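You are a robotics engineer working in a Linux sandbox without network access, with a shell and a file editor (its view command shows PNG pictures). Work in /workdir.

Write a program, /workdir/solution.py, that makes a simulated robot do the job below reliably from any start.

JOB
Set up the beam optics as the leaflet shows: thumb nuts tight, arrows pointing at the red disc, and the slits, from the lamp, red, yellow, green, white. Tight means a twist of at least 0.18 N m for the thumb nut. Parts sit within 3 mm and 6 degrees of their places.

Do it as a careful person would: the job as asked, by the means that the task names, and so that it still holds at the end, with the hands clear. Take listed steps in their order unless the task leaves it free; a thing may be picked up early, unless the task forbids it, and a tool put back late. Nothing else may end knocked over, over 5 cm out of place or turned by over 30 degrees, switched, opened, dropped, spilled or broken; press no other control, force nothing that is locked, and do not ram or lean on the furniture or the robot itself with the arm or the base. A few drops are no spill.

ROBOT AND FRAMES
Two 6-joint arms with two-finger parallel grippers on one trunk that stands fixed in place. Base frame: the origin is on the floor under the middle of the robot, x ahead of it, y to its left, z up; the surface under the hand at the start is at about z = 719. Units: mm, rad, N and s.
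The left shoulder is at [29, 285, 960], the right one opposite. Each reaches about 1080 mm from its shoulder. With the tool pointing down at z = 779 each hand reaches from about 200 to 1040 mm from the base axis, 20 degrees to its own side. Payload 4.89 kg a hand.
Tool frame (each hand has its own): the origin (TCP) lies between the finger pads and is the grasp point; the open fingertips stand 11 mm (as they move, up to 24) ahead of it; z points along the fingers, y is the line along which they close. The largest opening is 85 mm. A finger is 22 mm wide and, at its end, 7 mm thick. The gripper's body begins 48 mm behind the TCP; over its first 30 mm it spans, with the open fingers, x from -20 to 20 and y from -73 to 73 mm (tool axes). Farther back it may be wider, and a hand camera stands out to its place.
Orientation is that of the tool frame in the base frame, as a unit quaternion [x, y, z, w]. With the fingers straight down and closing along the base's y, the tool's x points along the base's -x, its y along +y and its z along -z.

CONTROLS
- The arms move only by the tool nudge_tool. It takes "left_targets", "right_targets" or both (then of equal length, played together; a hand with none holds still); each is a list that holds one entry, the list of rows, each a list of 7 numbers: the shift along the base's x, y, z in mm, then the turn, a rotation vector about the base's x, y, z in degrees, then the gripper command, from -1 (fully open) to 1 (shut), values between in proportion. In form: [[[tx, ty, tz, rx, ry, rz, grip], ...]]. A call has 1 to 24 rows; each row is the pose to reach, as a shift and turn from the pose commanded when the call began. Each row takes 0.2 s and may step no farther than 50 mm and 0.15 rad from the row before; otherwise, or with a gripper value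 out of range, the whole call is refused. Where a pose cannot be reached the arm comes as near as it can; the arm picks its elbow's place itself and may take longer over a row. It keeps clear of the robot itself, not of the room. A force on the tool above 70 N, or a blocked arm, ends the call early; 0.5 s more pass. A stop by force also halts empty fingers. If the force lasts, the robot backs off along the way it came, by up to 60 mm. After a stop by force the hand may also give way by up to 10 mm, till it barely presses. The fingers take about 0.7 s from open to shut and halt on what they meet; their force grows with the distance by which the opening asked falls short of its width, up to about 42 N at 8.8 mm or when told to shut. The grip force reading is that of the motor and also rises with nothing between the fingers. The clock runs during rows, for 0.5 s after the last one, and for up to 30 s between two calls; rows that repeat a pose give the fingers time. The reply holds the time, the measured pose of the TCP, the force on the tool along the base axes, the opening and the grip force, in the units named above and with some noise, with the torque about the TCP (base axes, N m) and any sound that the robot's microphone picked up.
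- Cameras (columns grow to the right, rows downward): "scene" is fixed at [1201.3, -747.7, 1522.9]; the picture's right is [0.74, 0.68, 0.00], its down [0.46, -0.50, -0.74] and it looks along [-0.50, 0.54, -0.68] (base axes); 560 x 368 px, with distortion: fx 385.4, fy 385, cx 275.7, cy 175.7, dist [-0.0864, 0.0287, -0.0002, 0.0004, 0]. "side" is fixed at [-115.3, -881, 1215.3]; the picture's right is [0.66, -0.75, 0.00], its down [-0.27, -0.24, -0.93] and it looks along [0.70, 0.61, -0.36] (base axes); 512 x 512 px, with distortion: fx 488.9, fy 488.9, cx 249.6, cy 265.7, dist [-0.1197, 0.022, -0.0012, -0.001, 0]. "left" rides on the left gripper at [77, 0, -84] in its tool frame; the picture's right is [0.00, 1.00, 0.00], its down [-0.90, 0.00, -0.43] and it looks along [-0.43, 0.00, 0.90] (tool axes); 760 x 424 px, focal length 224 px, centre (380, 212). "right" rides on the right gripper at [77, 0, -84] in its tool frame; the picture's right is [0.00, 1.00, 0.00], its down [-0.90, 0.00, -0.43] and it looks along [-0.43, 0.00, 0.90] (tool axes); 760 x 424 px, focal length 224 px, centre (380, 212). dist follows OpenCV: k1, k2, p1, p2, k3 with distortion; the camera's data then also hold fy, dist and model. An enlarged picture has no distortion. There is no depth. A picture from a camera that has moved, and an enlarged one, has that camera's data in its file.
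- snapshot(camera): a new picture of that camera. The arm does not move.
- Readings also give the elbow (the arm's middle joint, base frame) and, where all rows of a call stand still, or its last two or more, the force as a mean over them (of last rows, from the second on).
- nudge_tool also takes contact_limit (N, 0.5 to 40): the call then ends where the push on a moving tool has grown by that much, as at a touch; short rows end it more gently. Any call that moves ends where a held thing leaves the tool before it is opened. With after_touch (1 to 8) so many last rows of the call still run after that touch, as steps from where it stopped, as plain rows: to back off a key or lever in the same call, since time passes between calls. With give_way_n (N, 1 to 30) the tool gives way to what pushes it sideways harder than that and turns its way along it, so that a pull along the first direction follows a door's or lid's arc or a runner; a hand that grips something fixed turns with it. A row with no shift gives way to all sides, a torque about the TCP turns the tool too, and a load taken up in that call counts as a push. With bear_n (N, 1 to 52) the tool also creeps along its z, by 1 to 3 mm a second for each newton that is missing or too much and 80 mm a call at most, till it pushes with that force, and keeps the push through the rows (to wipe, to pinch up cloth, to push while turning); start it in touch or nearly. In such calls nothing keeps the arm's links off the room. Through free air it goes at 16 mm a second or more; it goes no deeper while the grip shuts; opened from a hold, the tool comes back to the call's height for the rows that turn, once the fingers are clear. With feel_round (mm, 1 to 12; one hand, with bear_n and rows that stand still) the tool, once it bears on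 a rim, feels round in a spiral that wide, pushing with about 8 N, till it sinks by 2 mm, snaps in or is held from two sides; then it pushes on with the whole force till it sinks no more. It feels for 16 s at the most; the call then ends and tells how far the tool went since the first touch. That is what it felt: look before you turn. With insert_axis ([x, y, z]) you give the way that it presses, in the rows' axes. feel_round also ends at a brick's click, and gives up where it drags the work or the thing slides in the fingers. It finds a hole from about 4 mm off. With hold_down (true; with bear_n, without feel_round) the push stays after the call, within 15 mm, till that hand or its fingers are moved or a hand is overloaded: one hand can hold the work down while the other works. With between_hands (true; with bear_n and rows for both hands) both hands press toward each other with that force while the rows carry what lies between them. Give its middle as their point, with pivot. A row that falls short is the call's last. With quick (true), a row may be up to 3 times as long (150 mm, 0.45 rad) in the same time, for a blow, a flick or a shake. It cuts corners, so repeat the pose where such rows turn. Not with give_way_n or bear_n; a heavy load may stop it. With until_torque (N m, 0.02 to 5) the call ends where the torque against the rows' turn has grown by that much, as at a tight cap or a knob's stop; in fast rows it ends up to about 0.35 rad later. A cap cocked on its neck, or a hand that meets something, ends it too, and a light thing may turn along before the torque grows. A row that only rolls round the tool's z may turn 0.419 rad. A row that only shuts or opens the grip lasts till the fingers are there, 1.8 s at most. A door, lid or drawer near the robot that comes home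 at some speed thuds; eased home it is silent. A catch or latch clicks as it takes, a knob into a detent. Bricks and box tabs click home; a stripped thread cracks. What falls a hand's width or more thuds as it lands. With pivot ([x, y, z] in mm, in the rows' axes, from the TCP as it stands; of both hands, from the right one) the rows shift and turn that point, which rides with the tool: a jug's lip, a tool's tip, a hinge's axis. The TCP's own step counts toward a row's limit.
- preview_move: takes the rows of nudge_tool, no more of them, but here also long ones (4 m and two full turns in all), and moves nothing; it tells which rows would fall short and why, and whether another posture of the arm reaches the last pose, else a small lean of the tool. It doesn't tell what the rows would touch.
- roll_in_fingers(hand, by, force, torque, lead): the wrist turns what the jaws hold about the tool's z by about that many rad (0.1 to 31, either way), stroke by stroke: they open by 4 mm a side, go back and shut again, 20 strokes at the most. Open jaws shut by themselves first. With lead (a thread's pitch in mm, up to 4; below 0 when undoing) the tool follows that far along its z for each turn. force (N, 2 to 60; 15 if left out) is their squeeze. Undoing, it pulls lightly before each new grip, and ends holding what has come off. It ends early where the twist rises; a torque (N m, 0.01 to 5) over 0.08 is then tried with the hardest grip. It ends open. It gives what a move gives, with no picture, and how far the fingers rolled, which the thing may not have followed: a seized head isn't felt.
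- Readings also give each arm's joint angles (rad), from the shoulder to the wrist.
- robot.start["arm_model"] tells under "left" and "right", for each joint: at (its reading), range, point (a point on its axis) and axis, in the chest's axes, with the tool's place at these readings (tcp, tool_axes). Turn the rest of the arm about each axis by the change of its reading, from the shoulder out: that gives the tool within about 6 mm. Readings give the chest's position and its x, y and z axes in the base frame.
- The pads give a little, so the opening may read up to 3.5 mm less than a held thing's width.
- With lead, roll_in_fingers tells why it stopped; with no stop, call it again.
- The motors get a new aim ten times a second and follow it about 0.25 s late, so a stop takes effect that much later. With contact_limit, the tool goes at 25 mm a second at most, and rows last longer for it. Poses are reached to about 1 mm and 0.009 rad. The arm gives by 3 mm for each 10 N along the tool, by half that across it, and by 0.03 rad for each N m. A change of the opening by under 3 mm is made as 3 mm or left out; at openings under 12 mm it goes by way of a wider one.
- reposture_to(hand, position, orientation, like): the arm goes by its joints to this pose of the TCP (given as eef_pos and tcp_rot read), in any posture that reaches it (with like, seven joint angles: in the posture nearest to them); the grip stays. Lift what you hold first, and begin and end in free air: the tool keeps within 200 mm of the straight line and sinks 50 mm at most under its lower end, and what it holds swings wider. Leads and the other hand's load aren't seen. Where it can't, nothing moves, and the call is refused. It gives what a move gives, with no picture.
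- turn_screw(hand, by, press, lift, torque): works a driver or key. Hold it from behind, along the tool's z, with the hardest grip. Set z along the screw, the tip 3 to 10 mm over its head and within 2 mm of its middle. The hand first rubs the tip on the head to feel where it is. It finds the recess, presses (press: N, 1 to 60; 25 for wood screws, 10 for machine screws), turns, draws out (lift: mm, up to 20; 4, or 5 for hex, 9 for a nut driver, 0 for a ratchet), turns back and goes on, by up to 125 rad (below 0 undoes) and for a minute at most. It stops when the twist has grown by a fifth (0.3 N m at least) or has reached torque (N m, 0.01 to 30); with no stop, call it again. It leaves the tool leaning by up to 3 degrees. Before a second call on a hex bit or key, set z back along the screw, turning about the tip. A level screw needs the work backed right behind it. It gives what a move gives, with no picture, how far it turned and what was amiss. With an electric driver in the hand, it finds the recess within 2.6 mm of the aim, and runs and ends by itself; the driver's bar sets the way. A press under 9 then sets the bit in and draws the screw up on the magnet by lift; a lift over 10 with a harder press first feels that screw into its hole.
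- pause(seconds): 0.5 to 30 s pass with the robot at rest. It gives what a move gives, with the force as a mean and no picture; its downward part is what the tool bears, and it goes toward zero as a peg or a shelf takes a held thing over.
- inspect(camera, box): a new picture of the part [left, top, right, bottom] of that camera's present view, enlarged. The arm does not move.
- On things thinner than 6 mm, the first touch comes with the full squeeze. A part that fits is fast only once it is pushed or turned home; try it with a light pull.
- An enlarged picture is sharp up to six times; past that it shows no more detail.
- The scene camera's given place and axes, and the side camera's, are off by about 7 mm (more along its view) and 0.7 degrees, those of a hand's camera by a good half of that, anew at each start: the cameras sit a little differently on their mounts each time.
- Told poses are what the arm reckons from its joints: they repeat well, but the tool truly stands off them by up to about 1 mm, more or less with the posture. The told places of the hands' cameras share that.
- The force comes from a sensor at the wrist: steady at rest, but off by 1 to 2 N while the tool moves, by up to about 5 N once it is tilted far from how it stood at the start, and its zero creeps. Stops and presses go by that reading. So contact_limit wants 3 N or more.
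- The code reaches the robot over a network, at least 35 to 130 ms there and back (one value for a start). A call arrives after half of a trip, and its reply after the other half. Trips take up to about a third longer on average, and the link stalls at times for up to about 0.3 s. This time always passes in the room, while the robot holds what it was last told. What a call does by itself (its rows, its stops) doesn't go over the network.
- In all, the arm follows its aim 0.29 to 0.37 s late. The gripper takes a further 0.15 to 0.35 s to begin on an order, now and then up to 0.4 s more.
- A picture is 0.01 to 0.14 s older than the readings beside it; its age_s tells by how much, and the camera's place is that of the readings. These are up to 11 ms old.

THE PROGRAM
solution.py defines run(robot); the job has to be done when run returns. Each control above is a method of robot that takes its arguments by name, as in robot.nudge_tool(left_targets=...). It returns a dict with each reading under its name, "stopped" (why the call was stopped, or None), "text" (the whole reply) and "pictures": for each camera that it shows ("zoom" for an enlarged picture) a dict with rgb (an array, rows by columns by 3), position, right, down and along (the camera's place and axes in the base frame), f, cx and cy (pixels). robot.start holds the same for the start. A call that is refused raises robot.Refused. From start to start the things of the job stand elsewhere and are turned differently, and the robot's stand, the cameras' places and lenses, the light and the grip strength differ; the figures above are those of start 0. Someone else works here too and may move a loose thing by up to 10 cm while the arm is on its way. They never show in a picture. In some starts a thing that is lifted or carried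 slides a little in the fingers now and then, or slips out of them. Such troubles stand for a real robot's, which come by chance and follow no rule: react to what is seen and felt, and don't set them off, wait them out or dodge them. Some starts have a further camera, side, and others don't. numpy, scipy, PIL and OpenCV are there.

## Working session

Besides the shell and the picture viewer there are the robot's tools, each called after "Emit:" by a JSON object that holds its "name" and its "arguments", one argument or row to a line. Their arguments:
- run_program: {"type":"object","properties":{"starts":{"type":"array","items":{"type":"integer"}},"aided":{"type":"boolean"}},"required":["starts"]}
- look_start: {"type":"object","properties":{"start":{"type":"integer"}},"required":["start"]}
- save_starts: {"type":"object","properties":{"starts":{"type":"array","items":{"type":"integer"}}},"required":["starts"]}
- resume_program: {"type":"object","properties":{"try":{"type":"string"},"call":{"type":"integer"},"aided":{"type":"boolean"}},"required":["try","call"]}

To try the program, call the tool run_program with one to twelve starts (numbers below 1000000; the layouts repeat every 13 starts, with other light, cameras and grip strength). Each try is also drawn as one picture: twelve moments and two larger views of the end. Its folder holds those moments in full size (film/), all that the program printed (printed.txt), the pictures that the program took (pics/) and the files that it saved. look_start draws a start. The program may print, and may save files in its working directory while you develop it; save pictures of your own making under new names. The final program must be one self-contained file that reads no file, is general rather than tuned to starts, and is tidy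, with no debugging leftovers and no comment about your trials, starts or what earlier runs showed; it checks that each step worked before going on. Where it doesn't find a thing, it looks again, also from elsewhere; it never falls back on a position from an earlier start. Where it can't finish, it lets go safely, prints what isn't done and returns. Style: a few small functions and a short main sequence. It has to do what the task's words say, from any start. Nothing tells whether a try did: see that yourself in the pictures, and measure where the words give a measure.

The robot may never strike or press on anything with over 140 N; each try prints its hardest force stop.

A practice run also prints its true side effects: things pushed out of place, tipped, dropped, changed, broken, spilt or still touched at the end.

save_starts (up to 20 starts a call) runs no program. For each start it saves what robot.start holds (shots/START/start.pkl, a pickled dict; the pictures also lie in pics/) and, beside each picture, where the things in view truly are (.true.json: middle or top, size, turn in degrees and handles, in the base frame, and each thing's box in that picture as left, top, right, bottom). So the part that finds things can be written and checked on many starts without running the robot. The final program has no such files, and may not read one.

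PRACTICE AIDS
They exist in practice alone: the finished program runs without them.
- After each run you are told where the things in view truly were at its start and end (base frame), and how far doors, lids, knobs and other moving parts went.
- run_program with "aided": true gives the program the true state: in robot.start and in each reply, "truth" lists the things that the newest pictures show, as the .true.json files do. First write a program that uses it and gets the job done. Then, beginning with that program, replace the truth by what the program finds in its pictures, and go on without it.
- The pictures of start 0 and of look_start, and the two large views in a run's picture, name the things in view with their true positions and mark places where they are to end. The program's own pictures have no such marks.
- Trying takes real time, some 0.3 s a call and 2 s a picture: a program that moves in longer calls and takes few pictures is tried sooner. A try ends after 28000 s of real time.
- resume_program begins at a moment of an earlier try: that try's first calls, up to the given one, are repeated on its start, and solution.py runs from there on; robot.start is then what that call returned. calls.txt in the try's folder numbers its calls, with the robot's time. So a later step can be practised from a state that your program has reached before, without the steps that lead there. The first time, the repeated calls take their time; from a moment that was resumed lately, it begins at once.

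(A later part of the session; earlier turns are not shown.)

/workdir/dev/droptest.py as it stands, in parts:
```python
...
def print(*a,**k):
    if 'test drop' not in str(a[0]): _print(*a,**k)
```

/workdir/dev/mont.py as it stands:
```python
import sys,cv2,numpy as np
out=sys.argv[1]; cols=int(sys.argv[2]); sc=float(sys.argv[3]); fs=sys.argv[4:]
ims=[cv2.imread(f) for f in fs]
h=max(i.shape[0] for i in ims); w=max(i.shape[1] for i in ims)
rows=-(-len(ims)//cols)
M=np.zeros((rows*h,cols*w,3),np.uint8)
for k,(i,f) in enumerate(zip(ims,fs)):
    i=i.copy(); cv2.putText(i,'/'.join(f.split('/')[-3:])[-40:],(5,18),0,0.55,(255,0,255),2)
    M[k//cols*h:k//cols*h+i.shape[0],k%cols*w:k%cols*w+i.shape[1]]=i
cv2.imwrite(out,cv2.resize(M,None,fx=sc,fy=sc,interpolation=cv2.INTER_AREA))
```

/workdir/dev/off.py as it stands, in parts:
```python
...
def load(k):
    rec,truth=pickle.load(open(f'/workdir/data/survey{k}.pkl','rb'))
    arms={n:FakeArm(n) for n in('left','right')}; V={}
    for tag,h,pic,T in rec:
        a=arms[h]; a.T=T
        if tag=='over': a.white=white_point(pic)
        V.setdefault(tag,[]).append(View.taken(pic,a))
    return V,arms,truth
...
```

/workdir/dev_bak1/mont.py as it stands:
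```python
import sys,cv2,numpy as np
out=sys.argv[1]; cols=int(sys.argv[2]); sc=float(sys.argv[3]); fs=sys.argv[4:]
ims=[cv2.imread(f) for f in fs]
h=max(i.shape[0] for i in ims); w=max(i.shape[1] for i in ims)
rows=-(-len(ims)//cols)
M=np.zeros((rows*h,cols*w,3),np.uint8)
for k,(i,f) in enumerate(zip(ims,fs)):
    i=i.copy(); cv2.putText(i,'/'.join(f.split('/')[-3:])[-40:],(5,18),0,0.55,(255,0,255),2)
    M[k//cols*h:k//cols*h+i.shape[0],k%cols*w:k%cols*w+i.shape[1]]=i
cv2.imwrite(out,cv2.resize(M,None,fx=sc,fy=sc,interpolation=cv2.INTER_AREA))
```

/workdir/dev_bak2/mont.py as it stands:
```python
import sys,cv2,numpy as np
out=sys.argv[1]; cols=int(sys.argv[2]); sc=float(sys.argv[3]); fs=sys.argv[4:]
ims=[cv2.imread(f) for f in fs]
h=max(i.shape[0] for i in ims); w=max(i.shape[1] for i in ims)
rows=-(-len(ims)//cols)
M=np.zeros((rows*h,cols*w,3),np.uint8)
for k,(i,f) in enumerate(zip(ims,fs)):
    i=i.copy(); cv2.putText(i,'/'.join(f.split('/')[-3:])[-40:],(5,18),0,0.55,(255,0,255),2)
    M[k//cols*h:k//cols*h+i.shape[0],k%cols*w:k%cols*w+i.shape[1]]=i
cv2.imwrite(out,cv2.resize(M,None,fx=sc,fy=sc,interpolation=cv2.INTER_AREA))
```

Emit:
{"name": "run_program", "arguments": {
  "starts": [78,79,80,81,82,83,84]
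}}

```text
start 78: the program ran to its end; ended at 3284 s after 1213 calls; force stops 0; side effects: none; picture: runs/021_start78/film.png
truly, at the start (base frame, mm): optics rail middle [799.0, -132.0, 741.0], turned -96.0 degrees; blue slit housing middle [623.0, -19.0, 742.0], turned 90.0 degrees; collimator block middle [750.0, 350.0, 729.0], turned 22.0 degrees; orange slit housing middle [427.0, -337.0, 742.0], turned -68.0 degrees; collimator block middle [703.0, 3.0, 743.0], turned 162.0 degrees; green slit card middle [614.0, -651.0, 725.0], turned -33.0 degrees; red slit card middle [917.0, -415.0, 725.0], turned -61.0 degrees; white slit card middle [699.0, -335.0, 725.0], turned -106.0 degrees; yellow slit card middle [766.0, -581.0, 725.0], turned 135.0 degrees; setting lamp middle [819.0, 387.0, 748.0], turned -131.0 degrees; light sensor middle [581.0, -162.0, 748.0], turned -63.0 degrees; sample table middle [702.0, -262.0, 731.0], turned -91.0 degrees; test disc middle [918.0, 342.0, 725.0], turned -37.0 degrees; thumb nut middle [781.0, 227.0, 730.0], turned -17.0 degrees; thumb nut middle [548.0, -380.0, 730.0], turned 21.0 degrees; parts board middle [602.0, -376.0, 725.0], turned -95.0 degrees
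truly, at the end (base frame, mm): optics rail middle [798.0, -132.0, 741.0], turned -96.0 degrees; blue slit housing middle [810.0, -16.0, 762.0], turned -96.0 degrees; collimator block middle [816.0, 33.0, 781.0], turned -96.0 degrees; orange slit housing middle [785.0, -247.0, 762.0], turned 84.0 degrees; collimator block middle [780.0, -296.0, 781.0], turned 84.0 degrees; green slit card middle [785.0, -245.0, 783.0], turned -96.0 degrees; red slit card middle [813.0, 6.0, 783.0], turned 84.0 degrees; white slit card middle [783.0, -269.0, 783.0], turned -96.0 degrees; yellow slit card middle [810.0, -19.0, 783.0], turned 84.0 degrees; setting lamp middle [822.0, 88.0, 770.0], turned -97.0 degrees; light sensor middle [774.0, -351.0, 770.0], turned 84.0 degrees; sample table middle [798.0, -131.0, 752.0], turned -87.0 degrees; test disc middle [798.0, -132.0, 765.0], turned -64.0 degrees; thumb nut middle [805.0, -64.0, 759.0], turned 59.0 degrees; thumb nut middle [790.0, -199.0, 759.0], turned 126.0 degrees; purple slit card middle [636.0, -587.0, 750.0], turned -6.0 degrees
The collimator of the orange housing: it was not found.
The collimator of the orange housing: it was not found.
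The collimator of the orange housing: it was not found.
The collimator of the orange housing: it was not found.
The red disc: the fingers did not close on it.
The beam optics are set up.

start 79: the program ran to its end; ended at 1848 s after 746 calls; force stops 0; side effects: none; picture: runs/021_start79/film.png
truly, at the start (base frame, mm): optics rail middle [871.0, 178.0, 735.0], turned -83.0 degrees; blue slit housing middle [539.0, 391.0, 736.0], turned -126.0 degrees; collimator block middle [619.0, 136.0, 736.0], turned -67.0 degrees; orange slit housing middle [639.0, -14.0, 741.0], turned 111.0 degrees; collimator block middle [807.0, 50.0, 736.0], turned 31.0 degrees; green slit card middle [932.0, -367.0, 718.0], turned 179.0 degrees; red slit card middle [944.0, -283.0, 718.0], turned -150.0 degrees; white slit card middle [638.0, -256.0, 722.0], turned -30.0 degrees; yellow slit card middle [506.0, -228.0, 718.0], turned -28.0 degrees; setting lamp middle [836.0, 645.0, 742.0], turned 60.0 degrees; light sensor middle [790.0, -54.0, 742.0], turned 148.0 degrees; sample table middle [1019.0, -48.0, 724.0], turned 60.0 degrees; test disc middle [972.0, 514.0, 727.0], turned 108.0 degrees; thumb nut middle [704.0, 262.0, 733.0], turned 7.0 degrees; thumb nut middle [736.0, 157.0, 723.0], turned 137.0 degrees; parts board middle [708.0, -106.0, 717.0], turned -95.0 degrees
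truly, at the end (base frame, mm): optics rail middle [870.0, 178.0, 735.0], turned -84.0 degrees; blue slit housing middle [856.0, 295.0, 756.0], turned -83.0 degrees; collimator block middle [889.0, 10.0, 776.0], turned -84.0 degrees; orange slit housing middle [884.0, 59.0, 756.0], turned 97.0 degrees; collimator block middle [850.0, 345.0, 776.0], turned 96.0 degrees; green slit card middle [883.0, 62.0, 778.0], turned -84.0 degrees; red slit card middle [854.0, 318.0, 778.0], turned 96.0 degrees; white slit card middle [886.0, 37.0, 778.0], turned -84.0 degrees; yellow slit card middle [856.0, 293.0, 778.0], turned 97.0 degrees; setting lamp middle [845.0, 402.0, 764.0], turned -83.0 degrees; light sensor middle [895.0, -47.0, 764.0], turned 96.0 degrees; sample table middle [869.0, 178.0, 746.0], turned 50.0 degrees; test disc middle [869.0, 178.0, 759.0], turned 142.0 degrees; thumb nut middle [878.0, 109.0, 753.0], turned 50.0 degrees; thumb nut middle [862.0, 246.0, 753.0], turned -165.0 degrees
The red slit card: it was no longer there.
The beam optics are set up.

start 80: the program crashed; ended at 33 s after 14 calls; force stops 0; side effects: none; picture: runs/021_start80/film.png
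truly, at the start (base frame, mm): optics rail middle [939.0, 2.0, 735.0], turned -45.0 degrees; blue slit housing middle [641.0, 215.0, 745.0], turned 144.0 degrees; collimator block middle [825.0, 269.0, 736.0], turned 56.0 degrees; orange slit housing middle [914.0, -157.0, 735.0], turned -121.0 degrees; collimator block middle [855.0, -299.0, 736.0], turned -124.0 degrees; green slit card middle [1024.0, -469.0, 717.0], turned -17.0 degrees; red slit card middle [926.0, -353.0, 717.0], turned -110.0 degrees; white slit card middle [1278.0, -59.0, 717.0], turned -126.0 degrees; yellow slit card middle [1014.0, -384.0, 720.0], turned 57.0 degrees; setting lamp middle [673.0, 347.0, 742.0], turned -27.0 degrees; light sensor middle [1323.0, -196.0, 742.0], turned 132.0 degrees; sample table middle [1381.0, -144.0, 724.0], turned 36.0 degrees; test disc middle [894.0, 366.0, 717.0], turned 54.0 degrees; thumb nut middle [704.0, 17.0, 732.0], turned 59.0 degrees; thumb nut middle [1112.0, -246.0, 722.0], turned -145.0 degrees; parts board middle [715.0, 253.0, 716.0], turned -46.0 degrees
truly, at the end (base frame, mm): optics rail middle [939.0, 2.0, 735.0], turned -45.0 degrees; blue slit housing middle [641.0, 215.0, 745.0], turned 144.0 degrees; collimator block middle [825.0, 269.0, 736.0], turned 56.0 degrees; orange slit housing middle [914.0, -157.0, 735.0], turned -121.0 degrees; collimator block middle [855.0, -299.0, 736.0], turned -124.0 degrees; green slit card middle [1024.0, -469.0, 717.0], turned -17.0 degrees; red slit card middle [926.0, -353.0, 717.0], turned -110.0 degrees; white slit card middle [1278.0, -59.0, 717.0], turned -126.0 degrees; yellow slit card middle [1014.0, -384.0, 720.0], turned 57.0 degrees; setting lamp middle [673.0, 347.0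, 742.0], turned -27.0 degrees; light sensor middle [1323.0, -196.0, 742.0], turned 132.0 degrees; sample table middle [1381.0, -144.0, 724.0], turned 36.0 degrees; test disc middle [894.0, 366.0, 717.0], turned 54.0 degrees; thumb nut middle [704.0, 17.0, 732.0], turned 59.0 degrees; thumb nut middle [1112.0, -246.0, 722.0], turned -145.0 degrees
Stopped, as the rail was not found. Not done: everything.
Traceback (most recent call last):
  File "solution.py", line 1585, in run
    finally: finish(); print('  real',round(time.time()-t0),'cpu',round(time.process_time()))
             ~~~~~~^^
  File "solution.py", line 1575, in finish
    pickle.dump(dict(strokes=STROKES,scale=b.scale,level=b.level,rail=b.rail.pose,mounts=[a.mount for a in b.arms],white=[a.white for a in b.arms],poses={t.name:t.pose for t in b.things}),open('state.pkl','wb'))
                                                                      ^^^^^^^^^^^
AttributeError: 'NoneType' object has no attribute 'pose'

start 81: the program ran to its end; ended at 1742 s after 701 calls; force stops 0; side effects: none; picture: runs/021_start81/film.png
truly, at the start (base frame, mm): optics rail middle [862.0, -112.0, 743.0], turned -95.0 degrees; blue slit housing middle [701.0, -97.0, 743.0], turned 45.0 degrees; collimator block middle [585.0, -191.0, 744.0], turned -94.0 degrees; orange slit housing middle [756.0, -268.0, 750.0], turned 101.0 degrees; collimator block middle [598.0, -100.0, 744.0], turned -124.0 degrees; green slit card middle [570.0, -560.0, 726.0], turned -29.0 degrees; red slit card middle [495.0, -233.0, 726.0], turned 7.0 degrees; white slit card middle [830.0, -572.0, 726.0], turned 98.0 degrees; yellow slit card middle [840.0, -678.0, 726.0], turned 37.0 degrees; setting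 lamp middle [886.0, 218.0, 759.0], turned 160.0 degrees; light sensor middle [551.0, -478.0, 750.0], turned -135.0 degrees; sample table middle [971.0, -530.0, 732.0], turned 73.0 degrees; test disc middle [984.0, 166.0, 726.0], turned -35.0 degrees; thumb nut middle [773.0, 10.0, 731.0], turned 165.0 degrees; thumb nut middle [509.0, -368.0, 731.0], turned -126.0 degrees; parts board middle [688.0, -375.0, 725.0], turned -96.0 degrees
truly, at the end (base frame, mm): optics rail middle [861.0, -112.0, 743.0], turned -95.0 degrees; blue slit housing middle [872.0, 3.0, 763.0], turned -95.0 degrees; collimator block middle [846.0, -276.0, 782.0], turned -95.0 degrees; orange slit housing middle [851.0, -227.0, 763.0], turned 85.0 degrees; collimator block middle [877.0, 52.0, 782.0], turned -95.0 degrees; green slit card middle [851.0, -225.0, 784.0], turned -95.0 degrees; red slit card middle [874.0, 25.0, 784.0], turned 85.0 degrees; white slit card middle [849.0, -249.0, 784.0], turned -96.0 degrees; yellow slit card middle [872.0, 1.0, 784.0], turned 85.0 degrees; setting lamp middle [882.0, 106.0, 771.0], turned -95.0 degrees; light sensor middle [841.0, -330.0, 771.0], turned 85.0 degrees; sample table middle [861.0, -112.0, 753.0], turned 114.0 degrees; test disc middle [861.0, -111.0, 766.0], turned -50.0 degrees; thumb nut middle [855.0, -179.0, 760.0], turned 89.0 degrees; thumb nut middle [867.0, -45.0, 760.0], turned -178.0 degrees; purple slit card middle [707.0, -597.0, 751.0], turned -4.0 degrees
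The beam optics are set up.

start 82: the program ran to its end; ended at 1600 s after 657 calls; force stops 0; side effects: none; picture: runs/021_start82/film.png
truly, at the start (base frame, mm): optics rail middle [779.0, -146.0, 736.0], turned -90.0 degrees; blue slit housing middle [618.0, 284.0, 746.0], turned 164.0 degrees; collimator block middle [593.0, -79.0, 737.0], turned -100.0 degrees; orange slit housing middle [486.0, -215.0, 736.0], turned -108.0 degrees; collimator block middle [608.0, -246.0, 721.0], turned 164.0 degrees; green slit card middle [550.0, -545.0, 721.0], turned 1.0 degrees; red slit card middle [503.0, -722.0, 717.0], turned 163.0 degrees; white slit card middle [495.0, -338.0, 717.0], turned 119.0 degrees; yellow slit card middle [398.0, -375.0, 717.0], turned -12.0 degrees; setting lamp middle [682.0, 198.0, 754.0], turned -178.0 degrees; light sensor middle [477.0, -639.0, 743.0], turned -95.0 degrees; sample table middle [963.0, -483.0, 724.0], turned -29.0 degrees; test disc middle [931.0, 151.0, 717.0], turned -14.0 degrees; thumb nut middle [660.0, 81.0, 722.0], turned -21.0 degrees; thumb nut middle [671.0, -216.0, 722.0], turned 171.0 degrees; parts board middle [600.0, -453.0, 715.0], turned -89.0 degrees
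truly, at the end (base frame, mm): optics rail middle [778.0, -146.0, 736.0], turned -90.0 degrees; blue slit housing middle [778.0, -15.0, 758.0], turned -90.0 degrees; collimator block middle [778.0, -332.0, 781.0], turned -90.0 degrees; orange slit housing middle [778.0, -277.0, 758.0], turned 90.0 degrees; collimator block middle [779.0, 41.0, 781.0], turned 90.0 degrees; green slit card middle [778.0, -274.0, 783.0], turned -90.0 degrees; red slit card middle [778.0, 10.0, 783.0], turned -90.0 degrees; white slit card middle [778.0, -302.0, 783.0], turned -90.0 degrees; yellow slit card middle [778.0, -18.0, 783.0], turned 90.0 degrees; setting lamp middle [779.0, 104.0, 768.0], turned -90.0 degrees; light sensor middle [778.0, -396.0, 768.0], turned 90.0 degrees; sample table middle [778.0, -145.0, 747.0], turned 6.0 degrees; test disc middle [777.0, -145.0, 763.0], turned 3.0 degrees; thumb nut middle [778.0, -69.0, 755.0], turned 127.0 degrees; thumb nut middle [778.0, -222.0, 755.0], turned -14.0 degrees; purple slit card middle [686.0, -674.0, 746.0], turned 6.0 degrees
The beam optics are set up.

start 83: the program ran to its end; ended at 1350 s after 570 calls; force stops 0; side effects: none; picture: runs/021_start83/film.png
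truly, at the start (base frame, mm): optics rail middle [907.0, 80.0, 743.0], turned -85.0 degrees; blue slit housing middle [759.0, 537.0, 743.0], turned 167.0 degrees; collimator block middle [978.0, 312.0, 744.0], turned -57.0 degrees; orange slit housing middle [521.0, -208.0, 743.0], turned 66.0 degrees; collimator block middle [668.0, -360.0, 744.0], turned 33.0 degrees; green slit card middle [1016.0, -361.0, 726.0], turned -122.0 degrees; red slit card middle [968.0, -470.0, 726.0], turned 33.0 degrees; white slit card middle [776.0, -363.0, 726.0], turned -146.0 degrees; yellow slit card middle [920.0, -501.0, 726.0], turned 94.0 degrees; setting lamp middle [737.0, 386.0, 755.0], turned -17.0 degrees; light sensor middle [881.0, -235.0, 767.0], turned -137.0 degrees; sample table middle [1109.0, -341.0, 732.0], turned 132.0 degrees; test disc middle [985.0, 452.0, 735.0], turned 174.0 degrees; thumb nut middle [684.0, 227.0, 741.0], turned -176.0 degrees; thumb nut middle [799.0, -102.0, 731.0], turned -168.0 degrees; parts board middle [680.0, 317.0, 725.0], turned -77.0 degrees
truly, at the end (base frame, mm): optics rail middle [904.0, 51.0, 743.0], turned -85.0 degrees; blue slit housing middle [894.0, 173.0, 764.0], turned -85.0 degrees; collimator block middle [978.0, 312.0, 744.0], turned -57.0 degrees; orange slit housing middle [914.0, -69.0, 764.0], turned 95.0 degrees; collimator block middle [668.0, -360.0, 744.0], turned 33.0 degrees; green slit card middle [1016.0, -361.0, 726.0], turned -122.0 degrees; red slit card middle [968.0, -470.0, 726.0], turned 33.0 degrees; white slit card middle [776.0, -363.0, 726.0], turned -146.0 degrees; yellow slit card middle [920.0, -501.0, 726.0], turned 94.0 degrees; setting lamp middle [737.0, 386.0, 755.0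], turned -17.0 degrees; light sensor middle [881.0, -235.0, 767.0], turned -137.0 degrees; sample table middle [1109.0, -341.0, 732.0], turned 132.0 degrees; test disc middle [985.0, 452.0, 735.0], turned 174.0 degrees; thumb nut middle [898.0, 122.0, 761.0], turned -175.0 degrees; thumb nut middle [910.0, -19.0, 764.0], turned -38.0 degrees
The thumb nut of the orange housing: it did not get tight.
The thumb nut of the orange housing: it slipped out of the fingers.
The thumb nut of the orange housing: it slipped out of the fingers.
The thumb nut of the orange housing: it slipped out of the fingers.
The thumb nut of the orange housing: it slipped out of the fingers.
The thumb nut of the orange housing: it slipped out of the fingers.
The thumb nut of the orange housing: it slipped out of the fingers.
The thumb nut of the orange housing: it slipped out of the fingers.
The thumb nut of the orange housing: it slipped out of the fingers.
Stopped, as the thumb nut of the orange housing could not be fitted. Not done: thumb nut of the orange housing, collimator of the blue housing, collimator of the orange housing, red slit card, yellow slit card, white slit card, green slit card, lamp, sensor, sample table, red disc.

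start 84: the program ran to its end; ended at 1766 s after 721 calls; force stops 0; side effects: none; picture: runs/021_start84/film.png
truly, at the start (base frame, mm): optics rail middle [912.0, 138.0, 739.0], turned -93.0 degrees; blue slit housing middle [744.0, 585.0, 748.0], turned -88.0 degrees; collimator block middle [778.0, 150.0, 740.0], turned 172.0 degrees; orange slit housing middle [656.0, -145.0, 750.0], turned -178.0 degrees; collimator block middle [833.0, 39.0, 740.0], turned 128.0 degrees; green slit card middle [558.0, -240.0, 722.0], turned 76.0 degrees; red slit card middle [993.0, -402.0, 722.0], turned 110.0 degrees; white slit card middle [685.0, -332.0, 722.0], turned 72.0 degrees; yellow slit card middle [1019.0, -321.0, 722.0], turned -119.0 degrees; setting lamp middle [808.0, 363.0, 746.0], turned -72.0 degrees; light sensor middle [602.0, -342.0, 746.0], turned 101.0 degrees; sample table middle [1018.0, -173.0, 728.0], turned 16.0 degrees; test disc middle [929.0, 469.0, 732.0], turned -176.0 degrees; thumb nut middle [692.0, 315.0, 737.0], turned 116.0 degrees; thumb nut middle [819.0, -134.0, 727.0], turned -24.0 degrees; parts board middle [713.0, 413.0, 721.0], turned -95.0 degrees
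truly, at the end (base frame, mm): optics rail middle [912.0, 137.0, 739.0], turned -92.0 degrees; blue slit housing middle [917.0, 255.0, 759.0], turned -92.0 degrees; collimator block middle [919.0, 306.0, 779.0], turned -92.0 degrees; orange slit housing middle [907.0, 18.0, 759.0], turned 87.0 degrees; collimator block middle [904.0, -32.0, 779.0], turned 88.0 degrees; green slit card middle [907.0, 21.0, 781.0], turned -93.0 degrees; red slit card middle [918.0, 278.0, 781.0], turned 88.0 degrees; white slit card middle [906.0, -4.0, 781.0], turned -93.0 degrees; yellow slit card middle [917.0, 253.0, 781.0], turned 88.0 degrees; setting lamp middle [922.0, 361.0, 768.0], turned -92.0 degrees; light sensor middle [903.0, -88.0, 768.0], turned 87.0 degrees; sample table middle [912.0, 137.0, 749.0], turned 20.0 degrees; test disc middle [912.0, 137.0, 763.0], turned 156.0 degrees; thumb nut middle [909.0, 68.0, 756.0], turned 14.0 degrees; thumb nut middle [915.0, 206.0, 756.0], turned -67.0 degrees
The beam optics are set up.
```

View /workdir/runs/021_start80/film.png

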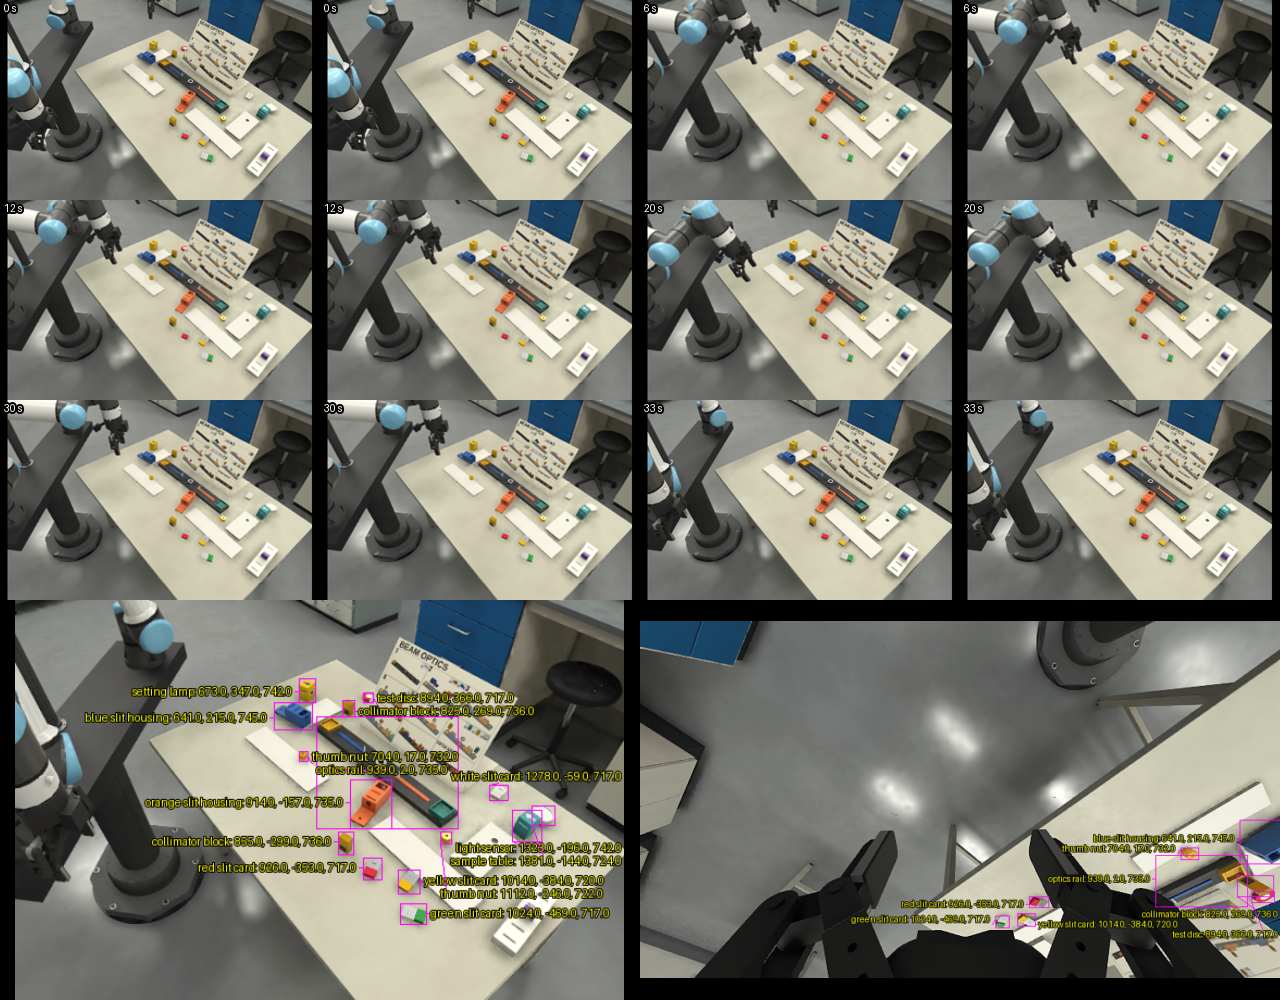

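```bash
cd /workdir; ls runs/021_start80 runs/021_start80/pics | head -40; ls shots; python dev/brief.py 021_start78 021_start79 021_start83 | cut -c1-900
```

```text
runs/021_start80:
calls.txt
film
film.png
log.txt
pics
printed.txt
solution.py

runs/021_start80/pics:
000_left.json
000_left.png
000_right.json
000_right.png
000_scene.json
000_scene.png
000_side.json
000_side.png
002_left.json
002_left.png
005_right.json
005_right.png
008_left.json
008_left.png
010_right.json
010_right.png
013_left.json
013_left.png
015_right.json
015_right.png
0
1
10
11
12
13
14
15
16
17
18
19
2
20
21
22
23
24
25
26
27
28
29
3
30
31
32
4
5
6
7
8
9
== 021_start78
sweep spare card ['0.65 d1 [638 -586 751] tilt 3']
blue housing 139: take left cost 16 w 41 lean 1/0 like 0.94 [0.6 -2.7 -0] | v0 | ok
orange housing 248: R17(1/0) | v2 | ex 0.63 d8 [787 -246 762] tilt 2 | sweep orange housing ['0.89 d9 [787 -246 761] tilt 0'] | ex 0.62 d9 [786 -245 762] tilt 2 | ex 0.65 d10 [788 -246 763] tilt 1 | seated? [1.2 -0 1.4] 0.6 [1727, 2979, [1.7, 1.3, 0.1], -0.2]
nut blue 446: L53(0/0) | v6 | ex 0.65 d15 [806 -64 768] tilt 3 | seated? [0.1 -0.3 9.8] 3.4 [1014, 1680, [-0.9, 1.8, -0.0], -0.4] | T0.23 | ok
nut orange housing 777: R59(0/0) | v6 | ex 0.63 d20 [790 -198 764] tilt 2 | sweep thumb nut of the orange housing ['0.83 d21 [791 -197 763] tilt 3'] | ex 0.69 d21 [791 -197 766] tilt 2 | ok | T0.25 | ex 0.65 d22 [791 -197 759] tilt 3 | ok
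collimator blue 1111: Ls171(0/0) | take right cost 100 w 28 lean 60/30 like 0.83 [1 2.7 0] | v25 | F2 | ex 0.53 d28 [820 32 783] tilt 12 | sweep collimator of the blue housing ['0.62 d29 [816 38 781] tilt 10', '0.44 d29 [820 98 743] tilt 89', '0.62 d29 [816 38 781] tilt 10'] | ex 0.84 d29 [816 32 781] tilt 0 | ok
collimator orange housing 1327: R17(0/0) | v-0 | ex 0.58 d33 [780 -296 781] tilt 4 | sweep collimator of the orange housing ['0.85 d34 [782 -296 780] tilt 5'] | ex 0.52 d34 [782 -294 782] tilt 5 | ex 0.54 d35 [782 -294 782] tilt 5 | ex 0.58 d36 [781 -294 782] tilt 2 | ex 0.53 d37 [779 -295 781] tilt 2 | !! it was not found. | ex 0.55 d38 [782 -294 782] tilt 5 | ex 0.56 d39 [782 -294 782] tilt 3 | !! it was not found. | ex 0.62 d40 [782 -297 783] tilt 7 | ex 0.57 d41 [783 -295 783] tilt 7 | ex 0.45 d42 [814 82 759] tilt 106 | !! it was not found. | ex 0.56 d43 [782 -294 782] tilt 2 | sweep spare card ['0.63 d44 [638 -586 751] tilt 3'] | ex 0.63 d44 [780 -296 780] tilt 4 | !! it was not found. | ex 0.64 d45 [781 -295 783] tilt 4 | seated? [1.6 -0.7 1.2] 3.9 [643, 874, [-0.3, -0.4, -0.0], -0.0]
red 2198: Rs252(1/0) | R137(60/30) | v26 | F1 | ok
yellow 2335: R244(31/60) | v25 | F6 | inseat 42/55 1 | ok
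white 2415: R170(30/60) | v-1 | ok
green 2480: R139(60/30) | v-0 | ok
lamp 2543: L15(0/0) | v9 | F-1 | seated? [-2.1 0.3 0.1] 0.3 [1840, 2153, [-1.0, -0.0, -0.2], -0.2]
sensor 2611: take right cost 14 w 41 lean 1/0 like 0.84 [2.2 -0.7 0.1] | v-0 | seated? [1.7 -0.6 -0.6] 2.0 [2037, 3198, [2.3, 1.6, -0.2], -0.3]
sample table 2684: R33(1/0) | v-0 | seated? [-1.1 -0.7 -1] 0.7 [1408, 2443, [-0.0, 0.3, 0.3], -0.1]
red disc 2749: L125(14/15) | H0.85(z-0,0deg)host [83, 169, [-0.1, -0.9, 0.0], 0.0] | v-0 | seated? [-2.8 1 0.1] 0.7 [230, 347, [0.7, 0.9, 0.1], 0.0] | R166(14/15) | opening 37.3 for 46.5 | !! the fingers did not clo | ex 0.69 d83 [797 -131 765] tilt 1 | seated? [-1.6 -0.4 -0.9] 0.5 [298, 413, [0.5, 0.4, 0.0], 0.0]
collimator blue 2860: seated? [2.8 -0.8 0.8] 6.5 [834, 1035, [0.5, -0.6, 0.0], 0.0] | L29(6/0) | v2 | ok
collimator orange housing 2951: ex 0.60 d88 [782 -297 782] tilt 8 | sweep collimator of the orange housing ['0.81 d89 [779 -295 781] tilt 1'] | ex 0.65 d89 [780 -295 782] tilt 2 | ok
red 3011: ok
yellow 3034: seated? [-0.5 -1.8 -0] 4.3 [812, 1302, [0.1, 0.1, 0.1], 0.1]
white 3045: ex 0.67 d92 [784 -268 784] tilt 3 | seated? [1.8 0.5 1.2] 2.8 [772, 1070, [-0.1, -0.0, -0.1], -0.2]
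green 3069: ex 0.64 d93 [787 -245 784] tilt 5 | sweep green slit card ['0.75 d94 [785 -244 782] tilt 0'] | ex 0.65 d94 [787 -245 783] tilt 6 | seated? [2 -1 0.7] 5.6 [762, 1138, [0.1, 0.3, -0.0], -0.0] | take right cost 41 w 28 lean 6/0 like 0.67 [-2.1 -1 -0] | v28 | F1 | ex 0.66 d97 [788 -246 784] tilt 6 | seated? [2.4 -1.7 0.9] 6.2 [766, 1165, [1.5, -0.2, -0.1], -0.0] | take right cost 41 w 28 lean 6/0 like 0.55 [-2 -0.8 0] | H0.56S(z-0,5deg) | v26 | F1 | ex 0.65 d101 [786 -244 784] tilt 3 | ok | !!The beam optics are set  | real 4314 cpu 1446
== 021_start79

blue housing 153: L14(0/0) | v1 | ok
orange housing 245: L27(21/0) | v4 | ok
nut blue 307: L43(1/0) | v8 | ok | T0.32 | ok
nut orange housing 585: L44(1/0) | v6 | ok | T0.26 | ok
collimator blue 860: L18(0/0) | v0 | ok
collimator orange housing 921: R29(15/15) | v0 | ok
red 988: take right STAGE cost 257 w 29 lean 1/0 like 0.00 [0 0 0] | !! it was no longer there. | ex 0.89 d32 [1005 -311 718] tilt 90 | Rs279(15/15) | L143(61/30) | v-0 | ok
yellow 1153: Rs253(0/0) | L143(46/45) | v24 | F14 | ok
white 1272: L160(37/60) | v24 | F2 | ok
green 1368: Rs254(1/0) | L141(46/45) | v-0 | ok
lamp 1494: L14(0/0) | v-0 | ok
sensor 1556: R25(0/0) | v-1 | seated? [-1.9 0.4 -1.1] 0.4 [1629, 2374, [-0.7, 0.2, -0.3], 0.6]
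sample table 1621: R98(30/30) | v-1 | ok
red disc 1702: L162(14/30) | v-0 | ok
collimator blue 1764: ok
collimator orange housing 1777: ok
red 1789: ok
yellow 1802: ok
white 1815: ok
green 1829: ok | !!The beam optics are set  | real 2172 cpu 347
== 021_start83
sweep spare card ['0.60 d1 [807 -461 753] tilt 1']
blue housing 159: L15(0/0) | v1 | ok
orange housing 244: R36(15/15) | v1 | ok
nut blue 309: L44(1/0) | v15 | F8 | ok | T0.3 | ok
nut orange housing 591: R58(14/15) | v7 | ok | T0.1 | T-0.05 | T0.01 | T0.02 | T0.01 | T0.08 | T0.04 | T0.07 | !! it did not get tight. | ex 0.87 d18 [910 -2 764] tilt 1 | seated? [0.5 -9.4 3.3] 1.2 [809, 1954, [-3.0, -1.8, 0.0], 0.0] | L70(16/15) | lost stopped in row 4  | !! it slipped out of the f | ex 0.90 d19 [914 -17 764] tilt 1 | L97(15/15) | lost stopped in row 3  | !! it slipped out of the f | ex 0.91 d20 [913 -17 764] tilt 1 | L97(15/15) | lost stopped in row 3  | !! it slipped out of the f | ex 0.90 d21 [912 -18 764] tilt 1 | L113(16/15) | lost None 14.8 15.2340 | !! it slipped out of the f | ex 0.86 d22 [911 -18 764] tilt 1 | L114(31/30) | lost stopped in row 2  | !! it slipped out of the f | ex 0.90 d23 [911 -18 764] tilt 1 | L113(29/30) | lost stopped in row 2  | !! it slipped out of the f | ex 0.87 d24 [911 -19 764] tilt 1 | L117(29/30) | lost stopped in row 4  | !! it sli
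```

Emit:
{"name": "save_starts", "arguments": {
  "starts": [80,1000,1001,1002,1003,1004,1005,1006,1007,1008,1009,1010,1011,1012,1013,1014,1015,1016,1017,1018]
}}

```text
shots/80: start.pkl, pics/000_scene.true.json, pics/000_right.true.json, pics/000_left.true.json, pics/000_side.true.json
shots/1000: start.pkl, pics/000_scene.true.json, pics/000_right.true.json, pics/000_left.true.json, pics/000_side.true.json
shots/1001: start.pkl, pics/000_scene.true.json, pics/000_right.true.json, pics/000_left.true.json, pics/000_side.true.json
shots/1002: start.pkl, pics/000_scene.true.json, pics/000_right.true.json, pics/000_left.true.json, pics/000_side.true.json
shots/1003: start.pkl, pics/000_scene.true.json, pics/000_right.true.json, pics/000_left.true.json, pics/000_side.true.json
shots/1004: start.pkl, pics/000_scene.true.json, pics/000_right.true.json, pics/000_left.true.json, pics/000_side.true.json
shots/1005: start.pkl, pics/000_scene.true.json, pics/000_right.true.json, pics/000_left.true.json, pics/000_side.true.json
shots/1006: start.pkl, pics/000_scene.true.json, pics/000_right.true.json, pics/000_left.true.json, pics/000_side.true.json
shots/1007: start.pkl, pics/000_scene.true.json, pics/000_right.true.json, pics/000_left.true.json, pics/000_side.true.json
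shots/1008: start.pkl, pics/000_scene.true.json, pics/000_right.true.json, pics/000_left.true.json, pics/000_side.true.json
shots/1009: start.pkl, pics/000_scene.true.json, pics/000_right.true.json, pics/000_left.true.json, pics/000_side.true.json
shots/1010: start.pkl, pics/000_scene.true.json, pics/000_right.true.json, pics/000_left.true.json, pics/000_side.true.json
shots/1011: start.pkl, pics/000_scene.true.json, pics/000_right.true.json, pics/000_left.true.json, pics/000_side.true.json
shots/1012: start.pkl, pics/000_scene.true.json, pics/000_right.true.json, pics/000_left.true.json, pics/000_side.true.json
shots/1013: start.pkl, pics/000_scene.true.json, pics/000_right.true.json, pics/000_left.true.json, pics/000_side.true.json
shots/1014: start.pkl, pics/000_scene.true.json, pics/000_right.true.json, pics/000_left.true.json, pics/000_side.true.json
shots/1015: start.pkl, pics/000_scene.true.json, pics/000_right.true.json, pics/000_left.true.json, pics/000_side.true.json
shots/1016: start.pkl, pics/000_scene.true.json, pics/000_right.true.json, pics/000_left.true.json, pics/000_side.true.json
shots/1017: start.pkl, pics/000_scene.true.json, pics/000_right.true.json, pics/000_left.true.json, pics/000_side.true.json
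shots/1018: start.pkl, pics/000_scene.true.json, pics/000_right.true.json, pics/000_left.true.json, pics/000_side.true.json
```

```bash
cd /workdir && head -c 500 shots/80/pics/000_scene.true.json; cat > dev/stands.py <<'EOF'
import json,glob,numpy as np
rows=[]
for d in glob.glob('/workdir/shots/*'):
    n=int(d.split('/')[-1]); T={}
    for f in glob.glob(d+'/pics/*.true.json'):
        j=json.load(open(f)); j=j if isinstance(j,list) else next(v for v in j.values() if isinstance(v,list))
        for t in j:
            if 'middle' in t: T[(t['name'],tuple(t['middle']))]=t
    r=[t for t in T.values() if 'rail' in t['name']][0]
    P=np.array([t['middle'] for t in T.values() if any(k in t['name'] for k in ('housing','colli','slit card','lamp','sensor','sample','disc','nut')) and 'purple' not in t['name']])
    far=np.minimum(*[np.linalg.norm(P[:,:2]-(29,s),axis=1) for s in (285,-285)]).max()
    rows.append((n%13,n,r['middle'][:2],[v for k,v in r.items() if 'turn' in k][0],round(far)))
for l in range(13): print(l,' '.join(f'{n}:({m[0]:.0f},{m[1]:.0f}){y:.0f}/{f}' for k,n,m,y,f in sorted(rows) if k==l))
EOF
python dev/stands.py
```

```text
{"time_s": 0.0, "things": [{"name": "optics rail", "centre": [742.0, -126.0, 735.0], "size": [545.0, 74.0, 48.0], "yaw": -93.0, "tilt": 0, "foot_top_z": [711.0, 760.0], "box": [263, 131, 378, 244]}, {"name": "blue slit housing", "centre": [664.0, 247.0, 746.0], "size": [139.0, 45.0, 49.0], "yaw": 99.0, "tilt": 0, "foot_top_z": [721.0, 770.0], "box": [345, 103, 367, 128]}, {"name": "collimator block", "centre": [834.0, 155.0, 737.0], "size": [21.0, 31.0, 51.0], "yaw": 11.0, "tilt": 0, "foot_top_zTraceback (most recent call last):
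  File "/workdir/dev/stands.py", line 9, in <module>
    r=[t for t in T.values() if 'rail' in t['name']][0]
      ~~~~~~~~~~~~~~~~~~~~~~~~~~~~~~~~~~~~~~~~~~~~~~^^^
IndexError: list index out of range
```

```bash
cd /workdir && sed -i "s/'middle'/'centre'/g; s/'turn' in k/'yaw' in k/" dev/stands.py && python dev/stands.py; python dev/mont.py /tmp/m.png 2 1 shots/80/pics/000_scene.png runs/021_start80/pics/000_scene.png shots/80/pics/000_left.png runs/021_start80/pics/000_left.png; cat shots/80/pics/000_scene.json; echo; cat runs/021_start80/pics/000_scene.json; echo; head -c 600 runs/021_start80/calls.txt
```

```text
0 0:(799,-132)-96/897 13:(799,-132)-96/897 26:(799,-132)-96/897 1001:(799,-132)-96/897 1014:(799,-132)-96/897
1 1:(871,178)-83/1018 14:(871,178)-83/1018 27:(871,178)-83/1018 1002:(871,178)-83/1018 1015:(871,178)-83/1018
2 2:(742,-126)-93/935 15:(742,-126)-93/935 28:(742,-126)-93/935 80:(742,-126)-93/935 1003:(742,-126)-93/935 1016:(742,-126)-93/935
3 3:(862,-112)-95/973 16:(862,-112)-95/973 29:(862,-112)-95/973 1004:(862,-112)-95/973 1017:(862,-112)-95/973
4 4:(779,-146)-90/955 17:(779,-146)-90/955 30:(779,-146)-90/955 1005:(779,-146)-90/955 1018:(779,-146)-90/955
5 5:(907,79)-85/1082 18:(907,79)-85/1082 31:(907,79)-85/1082 1006:(907,79)-85/1082
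6 6:(912,138)-93/995 19:(912,138)-93/995 32:(912,138)-93/995 1007:(912,138)-93/995
7 7:(839,64)-82/966 20:(839,64)-82/966 1008:(839,64)-82/966
8 8:(898,-108)-90/1023 21:(898,-108)-90/1023 1009:(898,-108)-90/1023
9 9:(865,136)-88/1064 22:(865,136)-88/1064 1010:(865,136)-88/1064
10 10:(886,104)-87/1012 23:(886,104)-87/1012 1011:(886,104)-87/1012
11 11:(888,38)-85/1021 24:(888,38)-85/1021 1012:(888,38)-85/1021
12 12:(875,104)-85/1054 25:(875,104)-85/1054 1000:(875,104)-85/1054 1013:(875,104)-85/1054
{"position": [1093.2, -917.1, 1506.2], "right": [0.8341, 0.5516, 0.0], "down": [0.3679, -0.5564, -0.745], "along": [-0.4109, 0.6214, -0.6671], "f": 377.8, "cx": 275.7, "cy": 175.7, "fy": 377.5, "dist": [-0.0864, 0.0287, -0.0002, 0.0004, 0], "model": "radial", "age_s": 0.032}
{"position": [871.1, -976.9, 1652.5], "right": [0.9937, 0.112, 0.0], "down": [0.0818, -0.726, -0.6828], "along": [-0.0765, 0.6785, -0.7306], "f": 414.8, "cx": 275.7, "cy": 175.7, "fy": 414.4, "dist": [-0.0864, 0.0287, -0.0002, 0.0004, 0], "model": "radial", "age_s": 0.037}
1 2.1 s nudge_tool
2 2.2 s snapshot
3 5.8 s nudge_tool
4 6.0 s snapshot
5 11.7 s nudge_tool
6 11.8 s snapshot
7 13.5 s nudge_tool
8 13.6 s snapshot
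9 19.7 s nudge_tool
10 19.8 s snapshot
11 21.9 s nudge_tool
12 22.0 s snapshot
13 29.6 s nudge_tool
14 33.1 s nudge_tool
```

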